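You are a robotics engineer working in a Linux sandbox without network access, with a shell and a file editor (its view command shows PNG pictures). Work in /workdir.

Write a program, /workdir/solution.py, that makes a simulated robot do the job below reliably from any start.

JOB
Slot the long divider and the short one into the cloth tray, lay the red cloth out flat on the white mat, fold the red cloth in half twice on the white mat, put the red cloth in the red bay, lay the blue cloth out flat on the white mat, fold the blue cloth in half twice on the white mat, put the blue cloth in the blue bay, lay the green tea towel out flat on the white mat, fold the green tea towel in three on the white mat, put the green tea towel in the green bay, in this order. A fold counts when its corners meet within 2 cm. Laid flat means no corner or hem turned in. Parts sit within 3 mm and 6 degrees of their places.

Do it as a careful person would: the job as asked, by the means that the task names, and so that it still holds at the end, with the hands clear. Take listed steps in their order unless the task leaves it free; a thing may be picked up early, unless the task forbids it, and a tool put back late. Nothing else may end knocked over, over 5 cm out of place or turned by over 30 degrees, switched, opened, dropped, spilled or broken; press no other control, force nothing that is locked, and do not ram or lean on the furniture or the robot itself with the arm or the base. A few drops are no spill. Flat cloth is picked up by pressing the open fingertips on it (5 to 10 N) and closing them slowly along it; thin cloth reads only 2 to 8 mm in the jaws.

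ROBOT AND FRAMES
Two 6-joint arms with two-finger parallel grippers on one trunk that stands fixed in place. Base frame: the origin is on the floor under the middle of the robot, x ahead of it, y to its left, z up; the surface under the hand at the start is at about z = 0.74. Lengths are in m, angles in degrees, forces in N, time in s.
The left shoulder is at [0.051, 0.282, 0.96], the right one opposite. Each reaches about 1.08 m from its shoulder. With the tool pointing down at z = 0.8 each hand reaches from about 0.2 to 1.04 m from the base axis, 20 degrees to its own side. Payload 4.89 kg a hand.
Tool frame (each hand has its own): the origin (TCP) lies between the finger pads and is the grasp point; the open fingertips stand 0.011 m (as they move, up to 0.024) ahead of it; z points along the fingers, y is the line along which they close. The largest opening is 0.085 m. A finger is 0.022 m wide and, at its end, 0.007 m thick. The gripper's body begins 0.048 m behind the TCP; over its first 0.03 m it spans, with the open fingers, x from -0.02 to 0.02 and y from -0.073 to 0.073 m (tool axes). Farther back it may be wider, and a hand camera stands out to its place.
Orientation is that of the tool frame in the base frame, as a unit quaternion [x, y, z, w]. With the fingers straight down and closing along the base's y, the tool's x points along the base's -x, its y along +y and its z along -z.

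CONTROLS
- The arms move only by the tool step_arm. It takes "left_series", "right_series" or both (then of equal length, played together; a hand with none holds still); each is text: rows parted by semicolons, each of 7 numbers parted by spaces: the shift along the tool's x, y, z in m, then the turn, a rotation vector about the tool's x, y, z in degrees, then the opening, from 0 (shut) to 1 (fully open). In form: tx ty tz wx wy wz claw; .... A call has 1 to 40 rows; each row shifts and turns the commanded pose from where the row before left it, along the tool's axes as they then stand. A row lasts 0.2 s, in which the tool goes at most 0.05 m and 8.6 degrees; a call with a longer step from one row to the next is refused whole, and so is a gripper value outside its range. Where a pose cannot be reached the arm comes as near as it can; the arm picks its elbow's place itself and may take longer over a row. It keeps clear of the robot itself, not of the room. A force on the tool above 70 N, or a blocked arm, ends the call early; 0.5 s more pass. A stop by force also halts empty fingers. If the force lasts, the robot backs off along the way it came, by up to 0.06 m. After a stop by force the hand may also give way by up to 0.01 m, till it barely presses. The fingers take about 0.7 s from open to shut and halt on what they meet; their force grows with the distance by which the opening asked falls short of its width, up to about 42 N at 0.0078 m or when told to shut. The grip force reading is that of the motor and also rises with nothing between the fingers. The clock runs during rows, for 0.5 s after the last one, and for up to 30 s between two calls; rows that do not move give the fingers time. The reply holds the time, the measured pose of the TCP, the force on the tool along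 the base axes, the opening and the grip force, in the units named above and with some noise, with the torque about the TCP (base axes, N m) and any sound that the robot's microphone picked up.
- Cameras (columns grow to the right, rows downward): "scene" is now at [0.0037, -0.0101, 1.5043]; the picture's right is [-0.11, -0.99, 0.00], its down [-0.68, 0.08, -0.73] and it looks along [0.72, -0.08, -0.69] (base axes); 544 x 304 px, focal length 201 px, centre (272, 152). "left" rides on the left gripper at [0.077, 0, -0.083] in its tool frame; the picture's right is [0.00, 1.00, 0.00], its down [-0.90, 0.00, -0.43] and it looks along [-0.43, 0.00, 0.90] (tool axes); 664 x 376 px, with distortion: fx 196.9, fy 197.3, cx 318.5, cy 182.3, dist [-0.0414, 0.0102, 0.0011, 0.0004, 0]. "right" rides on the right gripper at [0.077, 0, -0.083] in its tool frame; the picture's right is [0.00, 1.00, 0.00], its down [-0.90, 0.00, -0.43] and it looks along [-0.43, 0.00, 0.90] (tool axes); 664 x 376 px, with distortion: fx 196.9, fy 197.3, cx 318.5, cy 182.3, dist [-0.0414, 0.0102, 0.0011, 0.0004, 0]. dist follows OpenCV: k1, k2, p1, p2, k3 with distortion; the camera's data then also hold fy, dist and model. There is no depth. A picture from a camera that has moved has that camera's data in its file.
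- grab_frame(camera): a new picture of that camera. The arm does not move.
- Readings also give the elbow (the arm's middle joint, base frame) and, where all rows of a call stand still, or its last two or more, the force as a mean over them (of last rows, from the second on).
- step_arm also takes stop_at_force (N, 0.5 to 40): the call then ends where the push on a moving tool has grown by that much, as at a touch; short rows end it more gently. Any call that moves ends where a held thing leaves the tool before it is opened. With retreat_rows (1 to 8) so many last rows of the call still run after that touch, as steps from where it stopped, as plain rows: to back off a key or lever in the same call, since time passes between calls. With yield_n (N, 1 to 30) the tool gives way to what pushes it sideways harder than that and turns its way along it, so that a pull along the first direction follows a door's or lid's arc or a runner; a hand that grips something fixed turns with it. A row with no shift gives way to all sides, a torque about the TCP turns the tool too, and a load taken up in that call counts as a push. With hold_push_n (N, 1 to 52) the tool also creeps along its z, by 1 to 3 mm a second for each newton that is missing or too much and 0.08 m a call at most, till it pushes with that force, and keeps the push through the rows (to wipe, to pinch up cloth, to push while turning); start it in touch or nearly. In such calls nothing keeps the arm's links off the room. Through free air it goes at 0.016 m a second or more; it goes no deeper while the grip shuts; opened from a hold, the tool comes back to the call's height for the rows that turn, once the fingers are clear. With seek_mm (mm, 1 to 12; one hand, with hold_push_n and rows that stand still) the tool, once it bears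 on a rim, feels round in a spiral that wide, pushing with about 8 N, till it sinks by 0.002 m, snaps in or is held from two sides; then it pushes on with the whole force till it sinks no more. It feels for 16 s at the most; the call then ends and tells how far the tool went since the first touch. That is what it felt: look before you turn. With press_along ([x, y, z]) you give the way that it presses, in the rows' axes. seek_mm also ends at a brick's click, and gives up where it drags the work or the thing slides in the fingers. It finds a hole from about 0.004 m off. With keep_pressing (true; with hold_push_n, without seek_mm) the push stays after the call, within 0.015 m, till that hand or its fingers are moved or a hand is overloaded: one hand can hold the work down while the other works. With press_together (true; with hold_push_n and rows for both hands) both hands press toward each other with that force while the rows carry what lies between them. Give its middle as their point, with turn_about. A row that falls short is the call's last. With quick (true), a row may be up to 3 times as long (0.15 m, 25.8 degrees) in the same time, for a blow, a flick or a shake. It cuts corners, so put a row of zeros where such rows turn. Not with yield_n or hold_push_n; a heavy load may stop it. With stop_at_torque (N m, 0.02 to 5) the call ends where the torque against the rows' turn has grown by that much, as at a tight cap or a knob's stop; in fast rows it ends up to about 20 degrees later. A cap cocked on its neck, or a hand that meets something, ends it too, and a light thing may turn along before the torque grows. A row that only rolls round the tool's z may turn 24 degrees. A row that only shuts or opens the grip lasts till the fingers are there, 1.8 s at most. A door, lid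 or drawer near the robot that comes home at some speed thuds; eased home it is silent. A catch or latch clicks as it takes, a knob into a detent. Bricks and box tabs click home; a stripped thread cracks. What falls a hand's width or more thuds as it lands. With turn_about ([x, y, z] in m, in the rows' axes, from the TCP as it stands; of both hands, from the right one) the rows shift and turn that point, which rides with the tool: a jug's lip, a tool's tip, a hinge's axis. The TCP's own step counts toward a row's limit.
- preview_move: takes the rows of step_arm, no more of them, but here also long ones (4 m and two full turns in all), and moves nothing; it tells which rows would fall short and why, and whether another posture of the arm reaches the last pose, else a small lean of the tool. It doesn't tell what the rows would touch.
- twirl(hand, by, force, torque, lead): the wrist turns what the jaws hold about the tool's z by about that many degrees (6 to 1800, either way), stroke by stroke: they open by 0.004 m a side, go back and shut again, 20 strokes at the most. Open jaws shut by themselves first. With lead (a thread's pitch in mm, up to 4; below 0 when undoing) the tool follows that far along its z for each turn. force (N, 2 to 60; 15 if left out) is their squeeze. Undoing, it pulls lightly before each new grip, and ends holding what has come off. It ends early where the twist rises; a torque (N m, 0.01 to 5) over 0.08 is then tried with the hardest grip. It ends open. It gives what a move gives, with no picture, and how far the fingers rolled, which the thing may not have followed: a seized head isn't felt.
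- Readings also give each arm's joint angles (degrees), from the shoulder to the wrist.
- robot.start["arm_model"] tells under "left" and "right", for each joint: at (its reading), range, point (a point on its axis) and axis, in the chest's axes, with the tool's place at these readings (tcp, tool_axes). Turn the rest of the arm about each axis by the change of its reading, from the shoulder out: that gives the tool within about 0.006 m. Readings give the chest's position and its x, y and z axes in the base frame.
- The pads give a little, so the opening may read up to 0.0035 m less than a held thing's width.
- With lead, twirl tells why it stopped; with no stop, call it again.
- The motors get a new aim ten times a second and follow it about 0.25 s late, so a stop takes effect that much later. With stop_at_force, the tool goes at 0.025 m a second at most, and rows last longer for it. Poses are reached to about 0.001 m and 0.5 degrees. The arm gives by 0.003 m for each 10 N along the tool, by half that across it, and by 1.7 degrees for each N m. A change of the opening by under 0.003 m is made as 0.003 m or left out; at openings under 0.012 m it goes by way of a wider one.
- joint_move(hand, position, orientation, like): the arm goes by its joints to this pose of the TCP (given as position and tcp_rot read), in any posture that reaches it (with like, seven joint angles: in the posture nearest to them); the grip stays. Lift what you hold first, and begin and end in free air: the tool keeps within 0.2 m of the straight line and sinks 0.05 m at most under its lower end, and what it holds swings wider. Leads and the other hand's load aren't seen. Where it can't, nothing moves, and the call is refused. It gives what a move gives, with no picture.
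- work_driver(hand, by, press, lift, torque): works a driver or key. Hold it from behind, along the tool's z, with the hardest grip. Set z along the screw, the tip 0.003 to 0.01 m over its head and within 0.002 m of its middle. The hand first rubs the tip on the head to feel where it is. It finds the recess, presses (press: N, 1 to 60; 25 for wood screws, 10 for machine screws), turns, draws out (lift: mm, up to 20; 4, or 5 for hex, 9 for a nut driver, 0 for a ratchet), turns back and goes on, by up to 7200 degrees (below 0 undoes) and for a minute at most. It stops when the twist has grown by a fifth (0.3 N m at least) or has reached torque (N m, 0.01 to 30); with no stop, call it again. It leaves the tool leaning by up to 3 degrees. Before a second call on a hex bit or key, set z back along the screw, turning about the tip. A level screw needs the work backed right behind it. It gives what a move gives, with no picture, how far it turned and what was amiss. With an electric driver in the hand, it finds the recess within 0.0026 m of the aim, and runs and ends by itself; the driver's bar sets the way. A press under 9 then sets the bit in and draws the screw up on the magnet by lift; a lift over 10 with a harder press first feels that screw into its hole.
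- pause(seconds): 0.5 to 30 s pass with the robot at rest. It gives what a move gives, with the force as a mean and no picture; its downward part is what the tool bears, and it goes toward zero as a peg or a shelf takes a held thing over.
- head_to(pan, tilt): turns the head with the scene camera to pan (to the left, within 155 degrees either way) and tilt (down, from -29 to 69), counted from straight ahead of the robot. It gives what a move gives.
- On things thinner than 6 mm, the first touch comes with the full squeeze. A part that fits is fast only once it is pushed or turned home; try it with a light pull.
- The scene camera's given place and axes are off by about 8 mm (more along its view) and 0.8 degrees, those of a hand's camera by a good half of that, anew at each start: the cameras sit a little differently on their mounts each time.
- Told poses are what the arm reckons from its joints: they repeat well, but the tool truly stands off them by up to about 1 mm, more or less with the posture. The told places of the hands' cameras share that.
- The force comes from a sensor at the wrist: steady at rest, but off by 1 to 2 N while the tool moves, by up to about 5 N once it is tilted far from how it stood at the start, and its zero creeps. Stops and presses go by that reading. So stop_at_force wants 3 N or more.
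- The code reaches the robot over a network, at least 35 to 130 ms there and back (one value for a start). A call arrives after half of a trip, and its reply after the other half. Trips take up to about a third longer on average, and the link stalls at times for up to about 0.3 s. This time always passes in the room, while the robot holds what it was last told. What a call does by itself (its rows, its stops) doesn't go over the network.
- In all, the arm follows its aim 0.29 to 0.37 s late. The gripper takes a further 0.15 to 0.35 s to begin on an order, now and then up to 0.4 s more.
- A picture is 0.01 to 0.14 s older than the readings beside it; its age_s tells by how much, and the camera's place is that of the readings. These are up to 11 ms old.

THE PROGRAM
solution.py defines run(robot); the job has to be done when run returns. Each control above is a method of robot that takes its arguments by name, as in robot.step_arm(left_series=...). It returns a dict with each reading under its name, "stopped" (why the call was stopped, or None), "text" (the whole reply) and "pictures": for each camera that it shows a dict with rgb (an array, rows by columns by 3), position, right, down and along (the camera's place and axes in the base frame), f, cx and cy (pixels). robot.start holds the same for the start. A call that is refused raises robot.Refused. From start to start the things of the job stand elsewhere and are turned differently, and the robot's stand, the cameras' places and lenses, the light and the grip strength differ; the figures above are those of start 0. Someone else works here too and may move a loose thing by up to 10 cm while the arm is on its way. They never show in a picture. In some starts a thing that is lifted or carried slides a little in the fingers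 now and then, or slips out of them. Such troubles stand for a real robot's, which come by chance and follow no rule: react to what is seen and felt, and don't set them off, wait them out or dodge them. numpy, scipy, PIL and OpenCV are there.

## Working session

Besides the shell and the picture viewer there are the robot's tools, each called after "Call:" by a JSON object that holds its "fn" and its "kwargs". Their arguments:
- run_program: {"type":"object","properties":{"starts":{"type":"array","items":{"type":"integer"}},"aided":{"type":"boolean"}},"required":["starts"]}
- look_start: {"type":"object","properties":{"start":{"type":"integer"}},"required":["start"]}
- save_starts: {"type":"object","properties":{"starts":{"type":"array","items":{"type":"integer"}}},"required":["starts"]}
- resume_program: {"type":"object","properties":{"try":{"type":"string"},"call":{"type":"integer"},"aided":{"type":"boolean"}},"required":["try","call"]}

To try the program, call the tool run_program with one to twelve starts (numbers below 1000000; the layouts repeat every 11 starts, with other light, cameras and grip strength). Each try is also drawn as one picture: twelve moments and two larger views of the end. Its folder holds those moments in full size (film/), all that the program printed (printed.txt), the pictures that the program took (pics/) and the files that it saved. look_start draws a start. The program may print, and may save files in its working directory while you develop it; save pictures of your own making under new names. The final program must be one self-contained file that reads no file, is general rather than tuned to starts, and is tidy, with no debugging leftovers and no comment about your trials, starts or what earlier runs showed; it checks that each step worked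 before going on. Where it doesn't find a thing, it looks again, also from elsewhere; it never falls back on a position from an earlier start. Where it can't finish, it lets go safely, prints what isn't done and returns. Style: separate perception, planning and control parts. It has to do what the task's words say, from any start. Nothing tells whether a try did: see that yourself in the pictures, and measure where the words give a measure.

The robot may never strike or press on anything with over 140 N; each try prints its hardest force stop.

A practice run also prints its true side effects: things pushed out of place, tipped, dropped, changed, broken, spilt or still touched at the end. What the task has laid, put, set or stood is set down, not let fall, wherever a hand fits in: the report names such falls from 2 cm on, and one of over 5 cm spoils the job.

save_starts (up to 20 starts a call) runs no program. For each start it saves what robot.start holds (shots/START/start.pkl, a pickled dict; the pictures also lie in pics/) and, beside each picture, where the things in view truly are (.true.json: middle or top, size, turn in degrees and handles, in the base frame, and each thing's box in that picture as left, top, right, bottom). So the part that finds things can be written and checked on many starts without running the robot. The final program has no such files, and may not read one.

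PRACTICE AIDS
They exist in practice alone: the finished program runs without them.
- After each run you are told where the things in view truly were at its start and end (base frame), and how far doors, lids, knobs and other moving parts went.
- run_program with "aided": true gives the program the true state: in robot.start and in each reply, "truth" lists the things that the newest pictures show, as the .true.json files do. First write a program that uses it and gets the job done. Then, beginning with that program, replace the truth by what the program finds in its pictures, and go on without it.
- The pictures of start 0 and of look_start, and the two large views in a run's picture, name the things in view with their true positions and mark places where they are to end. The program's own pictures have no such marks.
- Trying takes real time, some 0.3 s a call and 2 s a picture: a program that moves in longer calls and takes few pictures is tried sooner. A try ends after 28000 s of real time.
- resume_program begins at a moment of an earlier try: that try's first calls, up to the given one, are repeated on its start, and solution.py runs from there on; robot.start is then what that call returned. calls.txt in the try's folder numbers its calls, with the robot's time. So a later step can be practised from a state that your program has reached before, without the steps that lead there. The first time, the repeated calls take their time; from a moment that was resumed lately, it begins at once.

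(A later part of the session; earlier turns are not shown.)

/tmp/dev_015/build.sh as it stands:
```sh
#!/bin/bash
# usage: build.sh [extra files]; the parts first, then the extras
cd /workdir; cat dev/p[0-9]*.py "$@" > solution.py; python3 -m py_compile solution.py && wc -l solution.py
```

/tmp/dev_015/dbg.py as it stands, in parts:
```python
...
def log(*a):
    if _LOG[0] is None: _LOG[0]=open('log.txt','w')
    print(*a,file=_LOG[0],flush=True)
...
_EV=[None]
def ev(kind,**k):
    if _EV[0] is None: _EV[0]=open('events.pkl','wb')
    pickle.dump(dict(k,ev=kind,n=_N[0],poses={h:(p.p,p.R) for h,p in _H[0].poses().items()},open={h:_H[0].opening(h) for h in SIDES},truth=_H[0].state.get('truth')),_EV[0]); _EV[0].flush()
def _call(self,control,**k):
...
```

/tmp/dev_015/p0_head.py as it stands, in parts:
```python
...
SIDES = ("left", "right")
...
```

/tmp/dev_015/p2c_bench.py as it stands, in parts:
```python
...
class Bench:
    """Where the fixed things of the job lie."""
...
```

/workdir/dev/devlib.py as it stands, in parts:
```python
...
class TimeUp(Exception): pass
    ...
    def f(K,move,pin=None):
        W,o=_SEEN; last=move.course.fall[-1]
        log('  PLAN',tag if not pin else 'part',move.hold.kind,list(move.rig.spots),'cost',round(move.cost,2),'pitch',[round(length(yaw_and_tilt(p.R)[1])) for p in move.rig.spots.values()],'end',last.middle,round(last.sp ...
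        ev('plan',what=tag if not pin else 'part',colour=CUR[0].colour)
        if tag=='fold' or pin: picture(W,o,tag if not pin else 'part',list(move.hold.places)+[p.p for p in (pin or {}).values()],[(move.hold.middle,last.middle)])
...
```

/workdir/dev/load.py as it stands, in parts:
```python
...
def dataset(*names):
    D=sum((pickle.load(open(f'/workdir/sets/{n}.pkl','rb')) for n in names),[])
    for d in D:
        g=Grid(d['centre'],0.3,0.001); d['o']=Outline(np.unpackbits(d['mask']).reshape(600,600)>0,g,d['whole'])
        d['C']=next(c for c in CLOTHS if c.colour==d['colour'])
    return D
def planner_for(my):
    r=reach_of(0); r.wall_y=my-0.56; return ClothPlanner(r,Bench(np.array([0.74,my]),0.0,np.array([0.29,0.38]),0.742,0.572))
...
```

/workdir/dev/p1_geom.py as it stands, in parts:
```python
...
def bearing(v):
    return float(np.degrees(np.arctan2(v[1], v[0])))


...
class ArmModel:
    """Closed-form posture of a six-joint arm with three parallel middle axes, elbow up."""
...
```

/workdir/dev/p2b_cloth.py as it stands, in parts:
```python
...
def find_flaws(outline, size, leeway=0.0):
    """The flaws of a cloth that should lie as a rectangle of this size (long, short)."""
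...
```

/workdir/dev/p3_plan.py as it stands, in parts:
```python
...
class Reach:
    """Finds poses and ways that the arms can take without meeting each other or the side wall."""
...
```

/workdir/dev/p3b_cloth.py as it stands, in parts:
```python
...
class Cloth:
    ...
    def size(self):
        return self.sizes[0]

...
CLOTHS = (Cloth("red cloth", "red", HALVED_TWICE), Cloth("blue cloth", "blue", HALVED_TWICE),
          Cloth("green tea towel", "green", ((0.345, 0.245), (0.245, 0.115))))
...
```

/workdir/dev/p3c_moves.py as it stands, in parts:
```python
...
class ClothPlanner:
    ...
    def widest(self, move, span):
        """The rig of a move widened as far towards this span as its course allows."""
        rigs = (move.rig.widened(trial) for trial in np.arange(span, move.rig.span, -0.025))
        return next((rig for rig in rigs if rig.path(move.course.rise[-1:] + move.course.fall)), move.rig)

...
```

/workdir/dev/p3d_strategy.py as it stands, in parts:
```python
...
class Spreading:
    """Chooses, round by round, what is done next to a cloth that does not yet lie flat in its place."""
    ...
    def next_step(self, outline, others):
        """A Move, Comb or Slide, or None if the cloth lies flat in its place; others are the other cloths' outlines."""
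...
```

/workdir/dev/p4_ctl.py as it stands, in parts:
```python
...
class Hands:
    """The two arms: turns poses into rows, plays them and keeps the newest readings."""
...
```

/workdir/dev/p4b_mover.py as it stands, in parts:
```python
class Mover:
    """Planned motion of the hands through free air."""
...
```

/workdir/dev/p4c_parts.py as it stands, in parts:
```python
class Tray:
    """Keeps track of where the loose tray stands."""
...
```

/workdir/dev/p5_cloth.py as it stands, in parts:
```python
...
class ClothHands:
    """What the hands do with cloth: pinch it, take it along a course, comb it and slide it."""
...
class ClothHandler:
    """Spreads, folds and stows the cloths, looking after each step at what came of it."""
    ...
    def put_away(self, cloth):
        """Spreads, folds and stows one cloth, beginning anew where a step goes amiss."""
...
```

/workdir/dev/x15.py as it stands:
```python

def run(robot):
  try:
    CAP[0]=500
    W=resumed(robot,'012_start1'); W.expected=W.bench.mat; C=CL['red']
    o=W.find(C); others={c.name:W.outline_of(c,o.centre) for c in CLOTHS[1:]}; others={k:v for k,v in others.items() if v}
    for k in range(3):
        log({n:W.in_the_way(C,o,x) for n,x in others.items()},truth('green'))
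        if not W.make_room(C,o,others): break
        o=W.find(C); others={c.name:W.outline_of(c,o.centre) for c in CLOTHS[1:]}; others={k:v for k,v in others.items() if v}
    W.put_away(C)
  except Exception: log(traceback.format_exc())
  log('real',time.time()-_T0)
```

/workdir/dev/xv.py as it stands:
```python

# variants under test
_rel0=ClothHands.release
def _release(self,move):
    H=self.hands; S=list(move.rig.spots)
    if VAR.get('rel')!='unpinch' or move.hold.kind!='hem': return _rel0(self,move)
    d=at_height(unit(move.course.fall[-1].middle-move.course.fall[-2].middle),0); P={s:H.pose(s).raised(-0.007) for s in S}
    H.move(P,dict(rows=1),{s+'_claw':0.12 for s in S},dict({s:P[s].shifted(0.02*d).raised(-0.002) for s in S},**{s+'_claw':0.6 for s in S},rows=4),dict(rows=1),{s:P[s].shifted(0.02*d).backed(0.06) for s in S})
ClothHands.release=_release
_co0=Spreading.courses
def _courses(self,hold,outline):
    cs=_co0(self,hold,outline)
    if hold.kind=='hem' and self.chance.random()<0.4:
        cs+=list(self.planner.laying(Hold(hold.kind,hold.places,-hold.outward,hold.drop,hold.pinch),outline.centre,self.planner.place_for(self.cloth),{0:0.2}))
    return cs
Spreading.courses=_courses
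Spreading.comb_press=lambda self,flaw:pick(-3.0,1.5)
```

```bash
cd /workdir; cat > /tmp/t2.py <<'E'
exec(open('/workdir/dev/load.py').read())
import time,collections
D=dataset('013'); rng=np.random.default_rng(1); out=collections.Counter(); T=[]
for d in [D[i] for i in rng.choice(len(D),70,replace=False)]:
    P=planner_for(d['my']); S=Spreading(P,d['C'],rng); S.set_down=[np.zeros(2)]; t=time.time()
    try: st=S.next_step(d['o'],[])
    except Setback as e: st=e
    T.append(time.time()-t)
    if isinstance(st,Move):
        w=P.widest(st,d['C'].size[0]-0.02)
        txt=f"{st.hold.kind} p{st.hold.promise:.2f} c{st.cost:.2f} d{bearing(st.course.fall[-1].middle-st.course.fall[-2].middle):.0f} s{st.course.fall[-1].spin:.0f} span {st.rig.span:.3f} {w.span:.3f} err {[round(1000*np.linalg.norm(d['own'][:,:2]-p,axis=1).min()) for p in st.hold.places]}"
    else: txt=type(st).__name__+str([(f.kind,round(f.depth*1000)) for f in find_flaws(d['o'],d['C'].size)])
    print(d['run'][-7:],d['my'],d['colour'],d['op'],txt,f'{T[-1]:.1f}s')
print(np.mean(T))
E
python3 /tmp/t2.py
```

```text
_start4 -0.03 red 0.94 Comb[('hem', 20), ('hem', 20)] 0.1s
start19 -0.03 green 0.74 hem p0.23 c1.30 d180 s68 span 0.170 0.325 err [14, 19] 0.9s
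_start3 -0.08 green 0.61 hem p0.32 c1.08 d180 s-21 span 0.189 0.325 err [23, 15] 0.7s
_start0 -0.08 green 0.47 hem p0.28 c1.31 d180 s-71 span 0.175 0.325 err [18, 25] 0.5s
start15 -0.03 green 0.66 hem p0.59 c1.07 d180 s7 span 0.231 0.325 err [25, 22] 0.7s
_start5 -0.08 red 0.5 hem p0.65 c0.07 d0 s-3 span 0.215 0.225 err [92, 96] 0.2s
_start7 -0.08 green 0.21 corner p0.88 c0.09 d-90 s-16 span 0.000 0.000 err [31] 0.2s
_start5 -0.08 red 0.51 hem p0.61 c1.07 d180 s1 span 0.217 0.225 err [103, 91] 0.2s
_start4 -0.03 red 0.89 Comb[('hem', 26), ('hem', 26), ('hem', 24), ('hem', 24)] 0.1s
start10 -0.08 green 0.76 hem p0.26 c0.09 d0 s-36 span 0.235 0.325 err [71, 6] 0.6s
_start0 -0.08 green 0.49 hem p0.38 c1.33 d180 s-73 span 0.170 0.325 err [18, 21] 0.2s
_start0 -0.08 green 0.48 hem p0.28 c1.29 d180 s-67 span 0.162 0.325 err [18, 23] 0.2s
start15 -0.03 green 0.82 hem p0.89 c1.05 d90 s-29 span 0.303 0.325 err [24, 22] 0.3s
_start5 -0.08 red 0.96 Slide[('corner', 23)] 0.0s
_start9 -0.38 red 0.36 hem p0.21 c0.89 d0 s-57 span 0.112 0.225 err [17, 19] 0.4s
_start4 -0.03 red 0.47 hem p0.73 c0.07 d0 s-1 span 0.195 0.225 err [87, 79] 0.2s
_start5 -0.08 red 0.93 hem p0.48 c0.07 d0 s-2 span 0.190 0.225 err [24, 21] 0.8s
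_start8 -0.03 red 0.91 Comb[('hem', 22), ('hem', 22), ('corner', 16)] 0.2s
start16 -0.08 green 0.57 hem p0.16 c1.12 d0 s-81 span 0.154 0.325 err [138, 17] 1.6s
_start5 -0.08 red 0.97 Slide[] 0.0s
_start4 -0.03 red 0.95 Comb[('hem', 23), ('hem', 23)] 0.1s
start19 -0.03 green 0.83 hem p0.59 c0.88 d0 s85 span 0.310 0.325 err [22, 9] 0.2s
_start9 -0.38 red 0.62 hem p0.55 c1.81 d180 s72 span 0.197 0.225 err [21, 20] 0.7s
start10 -0.08 green 0.6 hem p0.20 c0.08 d0 s-4 span 0.155 0.325 err [22, 124] 0.9s
_start9 -0.38 red 0.37 hem p0.19 c1.60 d180 s-24 span 0.141 0.225 err [20, 38] 0.5s
_start9 -0.38 red 0.31 corner p0.99 c0.55 d90 s-24 span 0.000 0.000 err [28] 0.7s
start16 -0.08 green 0.53 hem p0.17 c0.09 d0 s-12 span 0.153 0.325 err [9, 128] 0.4s
_start7 -0.08 green 0.23 corner p1.06 c0.54 d90 s-4 span 0.000 0.000 err [31] 0.1s
_start4 -0.03 red 0.89 Comb[('corner', 38), ('hem', 40), ('hem', 40)] 0.1s
_start3 -0.08 green 0.48 hem p0.25 c1.92 d180 s-80 span 0.180 0.325 err [20, 21] 1.0s
_start2 -0.18 red 0.83 Comb[('corner', 39), ('hem', 28), ('hem', 28), ('hem', 10), ('hem', 19), ('hem', 19)] 0.1s
_start5 -0.08 red 0.97 Slide[('corner', 16)] 0.0s
_start7 -0.08 green 0.54 hem p0.15 c0.08 d0 s-5 span 0.155 0.325 err [17, 114] 0.5s
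_start2 -0.18 red 0.46 hem p0.75 c1.07 d180 s-1 span 0.200 0.225 err [14, 19] 0.2s
_start2 -0.18 red 0.89 Comb[('corner', 12), ('corner', 36), ('hem', 22), ('hem', 22)] 0.1s
_start5 -0.08 red 0.49 hem p0.73 c0.07 d0 s-2 span 0.205 0.225 err [15, 15] 0.2s
start16 -0.08 green 0.54 hem p0.22 c1.14 d180 s-38 span 0.137 0.325 err [31, 99] 0.9s
start19 -0.03 green 0.58 hem p0.46 c0.16 d0 s3 span 0.205 0.325 err [21, 13] 0.3s
_start5 -0.08 red 0.84 Slide[('hem', 30), ('hem', 30), ('hem', 20), ('hem', 20)] 0.0s
_start8 -0.03 red 0.5 hem p0.67 c0.07 d0 s2 span 0.211 0.225 err [71, 68] 0.3s
_start3 -0.08 green 0.42 hem p0.67 c0.08 d0 s-7 span 0.287 0.325 err [23, 11] 0.2s
_start8 -0.03 red 0.98 NoneType[] 0.0s
_start9 -0.38 red 0.55 hem p0.47 c3.02 d-90 s127 span 0.132 0.200 err [22, 24] 0.4s
start19 -0.03 green 0.76 hem p0.54 c0.08 d0 s3 span 0.204 0.325 err [32, 16] 0.4s
_start2 -0.18 red 0.76 hem p0.94 c1.07 d180 s-6 span 0.202 0.225 err [23, 23] 0.4s
_start7 -0.08 green 0.55 hem p0.14 c0.08 d0 s-3 span 0.154 0.325 err [16, 118] 0.5s
start10 -0.08 green 0.44 hem p0.77 c0.08 d0 s-10 span 0.298 0.325 err [22, 12] 0.2s
start19 -0.03 green 0.86 hem p0.45 c0.45 d0 s91 span 0.288 0.325 err [21, 12] 0.2s
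start10 -0.08 green 0.48 hem p0.31 c1.09 d180 s35 span 0.200 0.325 err [23, 39] 0.3s
start19 -0.03 green 0.77 hem p0.30 c0.99 d-90 s-3 span 0.235 0.325 err [22, 21] 0.2s
_start0 -0.08 green 0.43 hem p0.29 c0.38 d0 s67 span 0.141 0.325 err [20, 11] 0.4s
_start7 -0.08 green 0.54 hem p0.20 c0.08 d0 s-4 span 0.155 0.325 err [14, 117] 0.5s
_start9 -0.38 red 0.37 hem p0.11 c3.15 d-90 s-14 span 0.141 0.200 err [19, 58] 1.7s
start19 -0.03 green 0.39 hem p0.66 c1.08 d180 s34 span 0.198 0.325 err [41, 22] 0.3s
start16 -0.08 green 0.56 hem p0.20 c1.13 d180 s-33 span 0.143 0.325 err [26, 93] 0.3s
_start3 -0.08 green 0.88 hem p0.44 c1.16 d0 s64 span 0.277 0.325 err [21, 18] 0.6s
start10 -0.08 green 0.45 hem p0.71 c0.08 d0 s-7 span 0.286 0.325 err [23, 12] 0.2s
_start7 -0.08 green 0.54 hem p0.16 c0.08 d0 s-7 span 0.155 0.325 err [17, 112] 0.9s
_start3 -0.08 green 0.36 corner p0.86 c0.11 d-90 s-46 span 0.000 0.000 err [29] 0.3s
start16 -0.08 green 0.58 hem p0.27 c1.09 d180 s-32 span 0.188 0.325 err [27, 47] 0.3s
start10 -0.08 green 0.61 hem p0.27 c1.08 d180 s-17 span 0.179 0.325 err [26, 49] 0.2s
start10 -0.08 green 0.59 hem p0.71 c1.08 d180 s-22 span 0.198 0.325 err [26, 1] 0.6s
_start2 -0.18 red 0.9 Comb[('hem', 22), ('hem', 22), ('corner', 31)] 0.1s
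_start4 -0.03 red 0.94 Slide[('hem', 18), ('hem', 18), ('hem', 20), ('hem', 20)] 0.1s
start16 -0.08 green 0.57 hem p0.26 c1.09 d180 s-35 span 0.198 0.325 err [25, 45] 0.3s
start16 -0.08 green 0.63 hem p0.17 c1.07 d180 s-12 span 0.150 0.325 err [30, 99] 1.3s
_start9 -0.38 red 0.5 hem p0.93 c0.29 d0 s-6 span 0.190 0.225 err [101, 106] 0.2s
_start4 -0.03 red 0.95 Comb[('hem', 17), ('hem', 17)] 0.1s
_start2 -0.18 red 0.91 Comb[('corner', 39)] 0.1s
start16 -0.08 green 0.58 hem p0.23 c1.09 d180 s-30 span 0.190 0.325 err [36, 46] 1.1s
0.40062958512987407
```

```bash
cd /workdir; cat > /tmp/xf.py <<'E'

def FAKE_CLOTHS(s):
    return [(c,s.mat[:2]+np.array(p)) for c,p in FK.items()]
def R_(sx,sy,c=(0,0)): return np.array([[1,1],[-1,1],[-1,-1],[1,-1]])*[sx/2,sy/2]+c
FK={}
def run(robot):
  try:
    H=Hands(robot); _H[0]=H; st=robot.start
    reach=Reach({h:ArmModel(st['arm_model'][h],np.array(st['chest position'])) for h in SIDES}); my=robot.mat[1]
    reach.wall_y=my-0.56; bench=Bench(np.array([0.74,my]),0.0,np.array([0.29,0.38]),0.742,0.572); M=Mover(H,reach); W=ClothHandler(H,M,bench,Tray(M,bench))
    ClothHands.holding=lambda s,sides,least=0:True
    seq=[dict(red=R_(.1,.12,(0,.3)),green=R_(.12,.12,(0,.45))),dict(red=R_(.1,.3),green=R_(.12,.12,(0,.21))),dict(red=R_(.15,.24)),
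      dict(red=np.array([[.1225,.06],[.06,.1225],[-.1225,.1225],[-.1225,-.1225],[.1225,-.1225]])),0,0,dict(red=R_(.245,.245,(0.03,0))),dict(red=R_(.245,.245)),dict(red=R_(.1225,.245)),dict(red=R_(.1225,.1225)),dict(red=R_(.14,.1,(-.03,-.3))),0,0,0,0,0]
    v=ClothHandler.view
    def view(self,at):
        if not seq: raise TimeUp
        n=seq.pop(0)
        if n: FK.clear(); FK.update(n)
        v(self,at)
    ClothHandler.view=view
    W.put_away(CLOTHS[0])
  except Exception: log(traceback.format_exc())
E
dev/build.sh dev/dbg.py dev/devlib.py dev/xv.py /tmp/xf.py; timeout 500 python3 dev/fake2.py 0; grep -v "^\[" /tmp/fk/log.txt | cut -c1-200; dev/build.sh dev/dbg.py dev/devlib.py dev/xv.py dev/x15.py
```

```text
2673 solution.py
  VIEW red 0.27 0.21 at [0, 300] box [122, 102] -90 true [100, 93, 57, 135] z [-1, 11, 1, 1] top 43 T1
Traceback (most recent call last):
  File "/workdir/solution.py", line 2672, in run
    W.put_away(CLOTHS[0])
    ~~~~~~~~~~^^^^^^^^^^^
  File "/workdir/solution.py", line 2554, in g
    r=f(self,*a,**k)
  File "/workdir/solution.py", line 2461, in put_away
    outline, crease = self.spread(cloth), None
                      ~~~~~~~~~~~^^^^^^^
  File "/workdir/solution.py", line 2378, in spread
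    step = spreading.next_step(outline, list(others.values()))
  File "/workdir/solution.py", line 2555, in g
    if after: after(self,r,*a,**k)
              ~~~~~^^^^^^^^^^^^^^^
  File "/workdir/solution.py", line 2598, in _planned
    ev('plan',what='lift',kind=h.kind,places=h.places,pinch=pn,draw=dr,spin=sp,flip=flip,var=dict(VAR),flaws=ft,colour=S.cloth.colour)
    ~~^^^^^^^^^^^^^^^^^^^^^^^^^^^^^^^^^^^^^^^^^^^^^^^^^^^^^^^^^^^^^^^^^^^^^^^^^^^^^^^^^^^^^^^^^^^^^^^^^^^^^^^^^^^^^^^^^^^^^^^^^^^^^^^^
TypeError: ev() got multiple values for argument 'kind'

2664 solution.py
```

```bash
cd /workdir; sed -i "s/def ev(kind,\*\*k)/def ev(name_,**k)/; s/dict(k,ev=kind,/dict(k,ev=name_,/" dev/dbg.py; dev/build.sh dev/dbg.py dev/devlib.py dev/xv.py /tmp/xf.py; timeout 500 python3 dev/fake2.py 0; grep -v "^\[" /tmp/fk/log.txt | cut -c1-170; dev/build.sh dev/dbg.py dev/devlib.py dev/xv.py dev/x15.py
```

```text
2673 solution.py
  VIEW red 0.27 0.21 at [0, 300] box [122, 102] -90 true [100, 93, 57, 135] z [-1, 11, 1, 1] top 43 T1
  PLAN lift c 0.88 d-90 s46 cost 0.09 span 0 pitch [0] {'rel': 'plain'} stale 0 [] 0.1s
    pinch corner {'r': 0.0} 
  VIEW red 0.27 0.50 at [0, 0] box [299, 100] -90 true [100, 93, 57, 135] z [-1, 11, 1, 1] top 43 T2
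  PLAN part corner ['left'] cost 0.0 pitch [10] end [0.743 0.262] 0 [0, 0]
    pinch corner {'l': 0.0} 
  VIEW red 0.27 0.60 at [0, 0] box [240, 149] -90 true [100, 93, 57, 135] z [-1, 11, 1, 1] top 43 T2
  PLAN lift h 0.76 d0F s0 cost 0.27 span 211 pitch [0, 0] {'rel': 'unpinch'} stale 0 [] 0.2s
    pinch hem {'l': 0.0, 'r': 0.0} 
    stretch [211, 225, 225] {'l': 0.0, 'r': 0.0}
  VIEW red 0.27 0.97 at [-3, -3] box [245, 245] 90 true [100, 93, 57, 135] z [-1, 11, 1, 1] top 43 T3
  PLAN comb -3.0 39 [('c', 39, 42)] 0.2s
  VIEW red 0.27 0.97 at [-3, -3] box [245, 244] -90 true [100, 93, 57, 135] z [-1, 11, 1, 1] top 43 T4
  PLAN overhang 90 [('c', 45, 43)] 0.0s
  VIEW red 0.27 0.97 at [-3, -3] box [245, 245] 90 true [100, 93, 57, 135] z [-1, 11, 1, 1] top 43 T5
  PLAN comb 1.5 37 [('c', 37, 44)] 0.2s
  VIEW red 0.27 1.00 at [30, 0] box [246, 245] 0 true [100, 93, 57, 135] z [-1, 11, 1, 1] top 43 T6
  PLAN part corner ['left'] cost 0.0 pitch [0] end [0.71  0.362] 0 [0, 0]
    pinch corner {'l': 0.0} 
  VIEW red 0.27 1.00 at [0, 0] box [245, 245] -90 true [100, 93, 57, 135] z [-1, 11, 1, 1] top 43 T7
  FLAT red 6 []
  PLAN fold crease ['left', 'right'] cost 0.07 pitch [0, 0] end [ 0.687 -0.08 ] 0 [50, 0]
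    pinch crease {'l': 0.0, 'r': 0.0} 
  VIEW red 0.27 0.50 at [0, 0] box [244, 123] 90 true [100, 93, 57, 135] z [-1, 11, 1, 1] top 43 T8
  PLAN fold crease ['right'] cost 0.0 pitch [0] end [ 0.74  -0.027] 0 [0, -50]
    pinch crease {'r': 0.0} 
  VIEW red 0.27 0.24 at [-1, 0] box [121, 120] 0 true [100, 93, 57, 135] z [-1, 11, 1, 1] top 43 T8
  PLAN stow stack ['right'] cost 0.2 pitch [0] end [ 0.722 -0.37 ] -90 [0, 0]
    pinch stack {'r': 0.0} 
  BAY red False at [0, 0] box [110, 40] 0 area 0.30 true [100, 93, 57, 135] z [-1, 11, 1, 1] top 43 tray err [0, 0]
  BAY red False at [0, 0] box [110, 40] 0 area 0.30 true [100, 93, 57, 135] z [-1, 11, 1, 1] top 43 tray err [0, 0]
  SETBACK the red cloth did not come to lie folded in its bay
  BAY red False at [17, -8] box [139, 115] 0 area 0.96 true [100, 93, 57, 135] z [-1, 11, 1, 1] top 43 tray err [0, 0]
  SETBACK the red cloth was not found
Traceback (most recent call last):
  File "/workdir/solution.py", line 2672, in run
    W.put_away(CLOTHS[0])
    ~~~~~~~~~~^^^^^^^^^^^
  File "/workdir/solution.py", line 2554, in g
    r=f(self,*a,**k)
  File "/workdir/solution.py", line 2461, in put_away
    outline, crease = self.spread(cloth), None
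                      ~~~~~~~~~~~^^^^^^^
  File "/workdir/solution.py", line 2373, in spread
    outline = self.find(cloth)
  File "/workdir/solution.py", line 2554, in g
    r=f(self,*a,**k)
  File "/workdir/solution.py", line 2341, in find
    self.view(at)
    ~~~~~~~~~^^^^
  File "/workdir/solution.py", line 2667, in view
    if not seq: raise TimeUp
                ^^^^^^^^^^^^
sol.TimeUp

2664 solution.py
```

```bash
cd /workdir; ls; ls dev; wc -l dev/p*.py solution.py; cat dev/build.sh; cat dev/x15.py; cat dev/xv.py
```

```text
__pycache__
dev
pics
runs
sets
shots
solution.py
start0
v
base0.py
build.sh
dbg.py
devlib.py
draw.py
ed.py
fake.py
fake2.py
kin.py
load.py
mkset.py
mont.py
old_p2b.py
old_p3b.py
old_p5.py
p0_head.py
p1_geom.py
p2_cam.py
p2b_cloth.py
p2c_bench.py
p2d_parts.py
p3_plan.py
p3a_parts.py
p3b_cloth.py
p3c_moves.py
p3d_strategy.py
p4_ctl.py
p4b_mover.py
p4c_parts.py
p5_cloth.py
p6_job.py
pstat.py
res.sh
rows.py
seq.py
sum.sh
t1.py
t2.py
x10.py
x11.py
x12.py
x13.py
x14.py
x15.py
x2.py
x3.py
x4.py
x5.py
x6.py
x7.py
x8.py
x9.py
xf.py
xv.py
    22 dev/p0_head.py
   150 dev/p1_geom.py
    90 dev/p2_cam.py
   171 dev/p2b_cloth.py
   139 dev/p2c_bench.py
   241 dev/p2d_parts.py
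   125 dev/p3_plan.py
   180 dev/p3a_parts.py
   135 dev/p3b_cloth.py
   352 dev/p3c_moves.py
   107 dev/p3d_strategy.py
    95 dev/p4_ctl.py
    86 dev/p4b_mover.py
   281 dev/p4c_parts.py
   300 dev/p5_cloth.py
    28 dev/p6_job.py
    26 dev/pstat.py
  2664 solution.py
  5192 total
#!/bin/bash
# usage: build.sh [extra files]; the parts first, then the extras
cd /workdir; cat dev/p[0-9]*.py "$@" > solution.py; python3 -m py_compile solution.py && wc -l solution.py

def run(robot):
  try:
    CAP[0]=500
    W=resumed(robot,'012_start1'); W.expected=W.bench.mat; C=CL['red']
    o=W.find(C); others={c.name:W.outline_of(c,o.centre) for c in CLOTHS[1:]}; others={k:v for k,v in others.items() if v}
    for k in range(3):
        log({n:W.in_the_way(C,o,x) for n,x in others.items()},truth('green'))
        if not W.make_room(C,o,others): break
        o=W.find(C); others={c.name:W.outline_of(c,o.centre) for c in CLOTHS[1:]}; others={k:v for k,v in others.items() if v}
    W.put_away(C)
  except Exception: log(traceback.format_exc())
  log('real',time.time()-_T0)

# variants under test
_rel0=ClothHands.release
def _release(self,move):
    H=self.hands; S=list(move.rig.spots)
    if VAR.get('rel')!='unpinch' or move.hold.kind!='hem': return _rel0(self,move)
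    d=at_height(unit(move.course.fall[-1].middle-move.course.fall[-2].middle),0); P={s:H.pose(s).raised(-0.007) for s in S}
    H.move(P,dict(rows=1),{s+'_claw':0.12 for s in S},dict({s:P[s].shifted(0.02*d).raised(-0.002) for s in S},**{s+'_claw':0.6 for s in S},rows=4),dict(rows=1),{s:P[s].shifted(0.02*d).backed(0.06) for s in S})
ClothHands.release=_release
_co0=Spreading.courses
def _courses(self,hold,outline):
    cs=_co0(self,hold,outline)
    if hold.kind=='hem' and self.chance.random()<0.4:
        cs+=list(self.planner.laying(Hold(hold.kind,hold.places,-hold.outward,hold.drop,hold.pinch),outline.centre,self.planner.place_for(self.cloth),{0:0.2}))
    return cs
Spreading.courses=_courses
Spreading.comb_press=lambda self,flaw:pick(-3.0,1.5)
```

```bash
cd /workdir; cat dev/p5_cloth.py dev/p6_job.py
```

```text
PIN_PRESS, COMB_PIN_PRESS, SLIDE_PRESS = 14.0, 8.0, 6.0


class ClothHands:
    """What the hands do with cloth: pinch it, take it along a course, comb it and slide it."""

    def __init__(self, hands, mover):
        self.hands, self.mover = hands, mover

    def holding(self, sides, least=0.0006):
        return all(self.hands.opening(side) > least for side in sides)

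    def close_along(self, spots, push, pinch, outward):
        """The rows with which hands that touch the cloth press on it and close along it.

        The press is eased before the last squeeze, which could otherwise drive the cloth into the mat.
        """
        rows, claws = {}, np.linspace(pinch.claw, 0.1, max(3, int(pinch.claw / 0.08)))
        for side, pose in spots.items():
            sway = 0.0013 * unit(pose.R[:, 0] * [1, 1, 0])
            rises = np.diff(finger_reach(claws)) * abs(pose.R[2, 2])
            closing = [(at_height(-outward * pinch.slide / len(rises), rise), claw) for rise, claw in zip(rises, claws[1:])]
            closing += [(0 * UP, 0.1)] * 2
            rows[side] = [((push[side] - pinch.press) / ARM_STIFFNESS * UP, pinch.claw), (0 * UP, pinch.claw)]
            rows[side] += [(shift + sway * (-1) ** k, claw) for k, (shift, claw) in enumerate(closing)]
            rows[side] += [((pinch.press - 0.5) / ARM_STIFFNESS * UP - sway * (len(closing) % 2), 0.0), (0 * UP, 0.0)]
        return rows

    def pinch(self, move, pin=None):
        """Pinches up the hold of a move, while another hand may press down at pin; True if each hand then holds cloth."""
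        spots, pinch = move.rig.spots, move.hold.pinch
        push = self.mover.touch({**spots, **(pin or {})}, pinch.claw)
        for side in pin or ():
            self.hands.nudge({side: [((push[side] - PIN_PRESS) / ARM_STIFFNESS * UP, pinch.claw)]})
        self.hands.nudge(self.close_along(spots, push, pinch, move.hold.outward))
        return self.holding(spots)

    def let_go(self, sides, claw=0.6):
        away = {side: self.hands.pose(side).backed(0.06) for side in sides}
        self.hands.move({side + "_claw": claw for side in sides}, dict(rows=1), away)

    def follow(self, path, speed):
        """Takes the hands along a path; goes on with one hand if the other loses its hold. False if both have."""
        hands, first = self.hands, next(iter(path[0]))
        for _ in range(3):
            stopped = hands.move(*[dict(poses, speed=speed) for poses in path])
            if not any(self.holding([side]) for side in path[0]):
                return False
            if not stopped:
                break
            path = path[nearest_leg([poses[first].p for poses in path], hands.pose(first).p):]
        return True

    def stretch(self, move, widest):
        """Draws the hands apart till the hem between them is taut; returns the Rig as it then is."""
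        hands = self.hands
        taut = hands.move(dict(widest.poses(move.course.rise[-1]), speed=0.02), stop_at_force=3)
        return move.rig.widened(length((hands.pose("left").p - hands.pose("right").p)[:2]) - 0.004 * bool(taut))

    def lift_and_lay(self, move, widest):
        """Lifts a cloth, stretches it and lays it down; returns where it was let go and whether a hand held
        several layers, or None if it did not come up."""
        hands, rig, course = self.hands, move.rig, move.course
        if not (self.pinch(move) and self.follow(rig.path(course.rise), 0.18)):
            return self.let_go(rig.spots)
        layered = max(hands.opening(side) for side in rig.spots) > ONE_PLY
        if widest.span > rig.span + 0.004 and self.holding(rig.spots):
            rig = self.stretch(move, widest)
        self.follow(rig.path(course.fall) or move.rig.path(course.fall), 0.15)
        places = [hands.pose(side).p[:2] for side in rig.spots]
        self.release(move)
        return places, layered

    def release(self, move):
        self.let_go(move.rig.spots)

    def drape(self, move):
        """Lifts a cloth by a crease and lays it down folded; the fingers slip off the crease barely open."""
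        hands, sides = self.hands, move.rig.spots
        if not (self.pinch(move) and self.holding(sides, ONE_PLY * (move.hold.pinch.layers > 1))):
            return self.let_go(sides, 0.45)
        self.follow(move.rig.path(move.course.rise + move.course.fall), 0.12)
        hands.move(dict(rows=1), {side + "_claw": 0.15 for side in sides},
                   dict({side: hands.pose(side).backed(0.035).raised(0.004) for side in sides}, speed=0.1),
                   {side: hands.pose(side).backed(0.04).raised(0.07) for side in sides})

    def carry(self, move, pin=None):
        """Takes a cloth along a course and lets go of it; False if the fingers did not get all its layers."""
        sides = move.rig.spots
        held = self.pinch(move, pin) and self.holding(sides, ONE_PLY * (move.hold.pinch.layers > 1))
        if held:
            self.follow(move.rig.path(move.course.rise + move.course.fall), 0.12)
        self.let_go([*sides, *(pin or ())], 0.4)
        return held

    def comb(self, comb):
        hands, push = self.hands, self.mover.touch(comb.spots, 0.0)
        count, rows = int(length(comb.stroke) / 0.008), {}
        for side in comb.spots:
            press, stroke = (comb.press, comb.stroke) if side == comb.sweeper else (COMB_PIN_PRESS, 0 * UP)
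            rows[side] = [(shift, 0.0) for shift in [(push[side] - press) / ARM_STIFFNESS * UP, 0 * UP] + [stroke / count] * count]
        hands.nudge(rows)
        hands.move({side: hands.pose(side).backed(0.06) for side in comb.spots})

    def slide(self, slide):
        hands, side = self.hands, slide.side
        self.mover.touch({side: slide.poses[0]}, 1.0)
        z = hands.pose(side).p[2]
        hands.move(*[{side: Pose(at_height(pose.p, z), pose.R), "speed": 0.1} for pose in slide.poses[1:]], dict(rows=1),
                   hold_push_n=SLIDE_PRESS)
        hands.move({side: hands.pose(side).raised(0.06)})

    def fish(self, side, above, goal):
        """Feels down from a pose for cloth at an unknown height, pinches it up and lowers it at goal."""
        hands = self.hands
        self.mover.rest(other_side(side))
        self.mover.go({side: above}, **{side + "_claw": STACK_PINCH.claw})
        hands.move({side: above.raised(TABLE_Z - above.p[2])}, stop_at_force=4)
        hands.nudge(self.close_along({side: above}, {side: 4.0}, STACK_PINCH, np.zeros(2)))
        if self.holding([side]):
            way = [above.raised(0.2), goal.raised(above.p[2] + 0.2 - goal.p[2]), goal]
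            self.follow([{side: self.mover.reach.lean(side, pose) or pose} for pose in way], 0.12)
        self.let_go([side], STACK_PINCH.claw)


ROUNDS = 70     # how often a cloth is looked at and handled to spread it before it is given up


class ClothHandler:
    """Spreads, folds and stows the cloths, looking after each step at what came of it."""

    def __init__(self, hands, mover, bench, tray):
        self.hands, self.mover, self.bench, self.tray = hands, mover, bench, tray
        self.reach, self.work = mover.reach, ClothHands(hands, mover)
        self.planner = ClothPlanner(self.reach, bench)
        self.chance = np.random.default_rng(0)
        self.waiting = list(CLOTHS)     # the cloths that are not yet in their bays
        self.expected = None            # where the cloth in work should lie
        self.pictures = []
        self.rounds = 0

    def view(self, at):
        """Takes a picture with each hand from over this place."""
        goal = {}
        for side, aside in zip(SIDES, (0.135, -0.135)):
            for pull in (0.0, 0.06, 0.12, 0.2):
                place = at + [0, aside] + pull * unit(self.reach.arms[side].base[:2] - at)
                goal[side] = self.reach.lean(side, Pose(at_height(place, self.bench.mat_z + 0.29), tool_down(0)))
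                if goal[side] and length(yaw_and_tilt(goal[side].R)[1]) < 25:
                    break
        self.mover.go({s: pose or self.mover.rest_pose(s) for s, pose in goal.items()}, settle=True, left_claw=1, right_claw=1)
        self.pictures = [self.hands.look(side) for side in SIDES]

    def outline_of(self, cloth, near, layers=1):
        """The outline of a cloth outside the tray in the newest pictures, or None."""
        to_tray = self.tray.pose.inverse()
        return find_outline(self.pictures, cloth.colour, near, self.bench.mat_z + 0.002 + LAYER * layers,
                            lambda points: abs(to_tray @ points)[..., :2].max(axis=-1) < TRAY_HALF + 0.003)

    def find(self, cloth, layers=1):
        """The outline of a cloth, looked for where it is expected, then round the mat, and at last in the tray."""
        places = [self.bench.mat + shift for shift in ([0, 0.32], [0, 0], [0, 0.5], [0.18, 0.15])]
        for at in places if self.expected is None else [self.expected] + places:
            for _ in range(3):
                self.view(at)
                outline = self.outline_of(cloth, at, layers)
                if outline is None or (outline.whole and length(outline.centre - at) < 0.13):
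                    break
                at = np.maximum(outline.centre, [self.bench.edge_x + 0.08, -np.inf])
            if outline:
                self.expected = np.maximum(outline.centre, [self.bench.edge_x + 0.08, -np.inf])
                return outline
        self.fetch_from_tray(cloth)
        raise Setback(f"the {cloth.name} was not found")

    def in_the_way(self, cloth, outline, other):
        """Whether another cloth lies where this one is worked, or touches it and so may be caught in it."""
        inside = abs(self.bench.local(other.points) - self.bench.local(self.planner.place_for(cloth))) < np.flip(cloth.size) / 2
        touching = min(length(point - outline.nearest(point)) for point in other.points[::4]) < 0.008
        return touching or inside.all(axis=1).any()

    def make_room(self, cloth, outline, others):
        """Takes another cloth that is in the way off to the left; returns whether there was one."""
        for name, other in others.items():
            park = self.bench.mat + [-0.04, 0.33 if name == self.waiting[1].name and len(others) > 1 else 0.44]
            plan = self.in_the_way(cloth, outline, other) and self.planner.parting(outline, other, park)
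            if plan:
                self.work.carry(*plan)
                return True
        return False

    def spread(self, cloth):
        """Lays a cloth out flat on the mat; returns its outline."""
        spreading, partings = Spreading(self.planner, cloth, self.chance), 0
        while self.rounds < ROUNDS:
            self.rounds += 1
            outline = self.find(cloth)
            others = {c.name: seen for c in self.waiting if c is not cloth and (seen := self.outline_of(c, outline.centre))}
            if spreading.set_down and partings < 3 and self.make_room(cloth, outline, others):
                partings += 1
                continue
            step = spreading.next_step(outline, list(others.values()))
            if step is None:
                return outline
            if isinstance(step, Comb):
                self.work.comb(step)
                continue
            if isinstance(step, Slide):
                self.work.slide(step)
            elif laid := self.work.lift_and_lay(step, self.planner.widest(step, cloth.size[0] - 0.02)):
                spreading.lifted(*laid)
                partings = 0
            else:
                spreading.missed += step.hold.places
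                continue
            self.expected = self.planner.place_for(cloth)
        raise Setback(f"the {cloth.name} does not come to lie flat")

    def shift(self, outline, shift):
        corners = outline.quad()
        slide = self.planner.shifting(corners, corners.mean(axis=0) + shift)
        if slide:
            self.work.slide(slide)

    def fold(self, cloth, outline, number, crease):
        """Makes a cloth's first or second fold; returns its outline and the way that the new crease faces."""
        before, after = cloth.sizes[number:number + 2]
        for _ in range(4):
            corners = outline.quad()
            move = self.planner.second_fold(corners, crease) if number else self.planner.first_fold(corners, cloth)
            if move:
                self.work.drape(move)
            else:
                self.shift(outline, 0.03 * unit([0.5, 0.0] - outline.centre))
            outline = self.find(cloth, 2 + number)
            if move and lies_as(outline, after):
                return outline, unit(move.course.fall[-1].middle - move.course.rise[-1].middle)
            if not lies_as(outline, before) or (number == 0 and find_flaws(outline, before, 0.005)):
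                break
        raise Setback(f"a fold of the {cloth.name} went amiss")

    def look_into_bay(self, cloth):
        """The outline of what lies of a cloth in and round its bay, seen from straight above, or None."""
        bay = self.tray.bay(cloth.colour)
        self.pictures = self.mover.look_at("right", bay.p, [0, 20, -20, 45, -45], distance=0.3, steepness=88)
        return self.pictures and find_outline(self.pictures, cloth.colour, bay.p, bay.p[2] + 0.006)

    def fetch_from_tray(self, cloth):
        """Takes a cloth that lies in or on the tray back to the mat."""
        self.mover.rest("left")
        outline = self.look_into_bay(cloth)
        if outline and outline.area > 1.6 * np.prod(LABEL_SIZE):
            above = self.planner.over_tray(outline, self.tray.pose)
            self.expected = self.bench.mat
            self.work.fish("right", above, Pose(at_height(self.bench.mat, self.bench.mat_z + 0.06), above.R))

    def stow(self, cloth, outline, crease):
        """Puts a folded cloth into its bay."""
        for _ in range(4):
            room = self.bench.mat_size / 2 - abs(self.bench.local(outline.box())).max(axis=0)
            if room.min() < -0.01:
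                self.shift(outline, (0.02 - room.min()) * unit(self.bench.mat - outline.centre))
            else:
                self.mover.rest("left")
                self.tray.look([c.colour for c in self.waiting])
                move = self.planner.into_bay(outline.quad(), cloth, crease, self.tray.bay(cloth.colour))
                if move is None:
                    raise Setback(f"the {cloth.colour} bay is out of reach")
                if self.work.carry(move):
                    stowed = self.look_into_bay(cloth)
                    if stowed and lies_in_bay(stowed, cloth, self.tray.bay(cloth.colour)):
                        return
                    self.fetch_from_tray(cloth)
                    break
            outline = self.find(cloth, 4)
            if not lies_as(outline, cloth.sizes[-1]):
                break
        raise Setback(f"the {cloth.name} did not come to lie folded in its bay")

    def put_away(self, cloth):
        """Spreads, folds and stows one cloth, beginning anew where a step goes amiss."""
        self.expected, self.rounds, troubles = None, 0, []
        while self.rounds < ROUNDS and len(troubles) < 20:
            try:
                outline, crease = self.spread(cloth), None
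                for number in range(len(cloth.sizes) - 1):
                    outline, crease = self.fold(cloth, outline, number, crease)
                self.stow(cloth, outline, crease)
                return self.waiting.remove(cloth)
            except Setback as setback:
                troubles.append(setback)
                self.regroup(setback)
        raise troubles[-1]

    def regroup(self, setback):
        low = [side for side in SIDES if self.hands.pose(side).p[2] < TABLE_Z + 0.12 or self.hands.claw[side] < 0.1]
        if low:
            self.work.let_go(low)


# ======================================================================================
# The job
# ======================================================================================

def run(robot):
    hands = Hands(robot)
    chest = np.array(robot.start["chest position"])
    mover = Mover(hands, Reach({side: ArmModel(robot.start["arm_model"][side], chest) for side in SIDES}))
    to_do = [f"slot in the {divider.name}" for divider in DIVIDERS]
    to_do += [f"lay out, fold and stow the {cloth.name}" for cloth in CLOTHS]
    try:
        bench = survey(hands, mover)
        tray = Tray(mover, bench)
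        dividers, cloths = DividerHandler(hands, mover, bench, tray), ClothHandler(hands, mover, bench, tray)
        for divider in DIVIDERS:
            dividers.slot(divider)
            to_do.pop(0)
        for cloth in CLOTHS:
            cloths.put_away(cloth)
            to_do.pop(0)
    except Setback as setback:
        print(f"Stopped because {setback}. Not done: {'; '.join(to_do)}.")
    try:
        mover.rest(*SIDES)
    except Setback as setback:
        print(f"The hands stay where they are because {setback}.")
```

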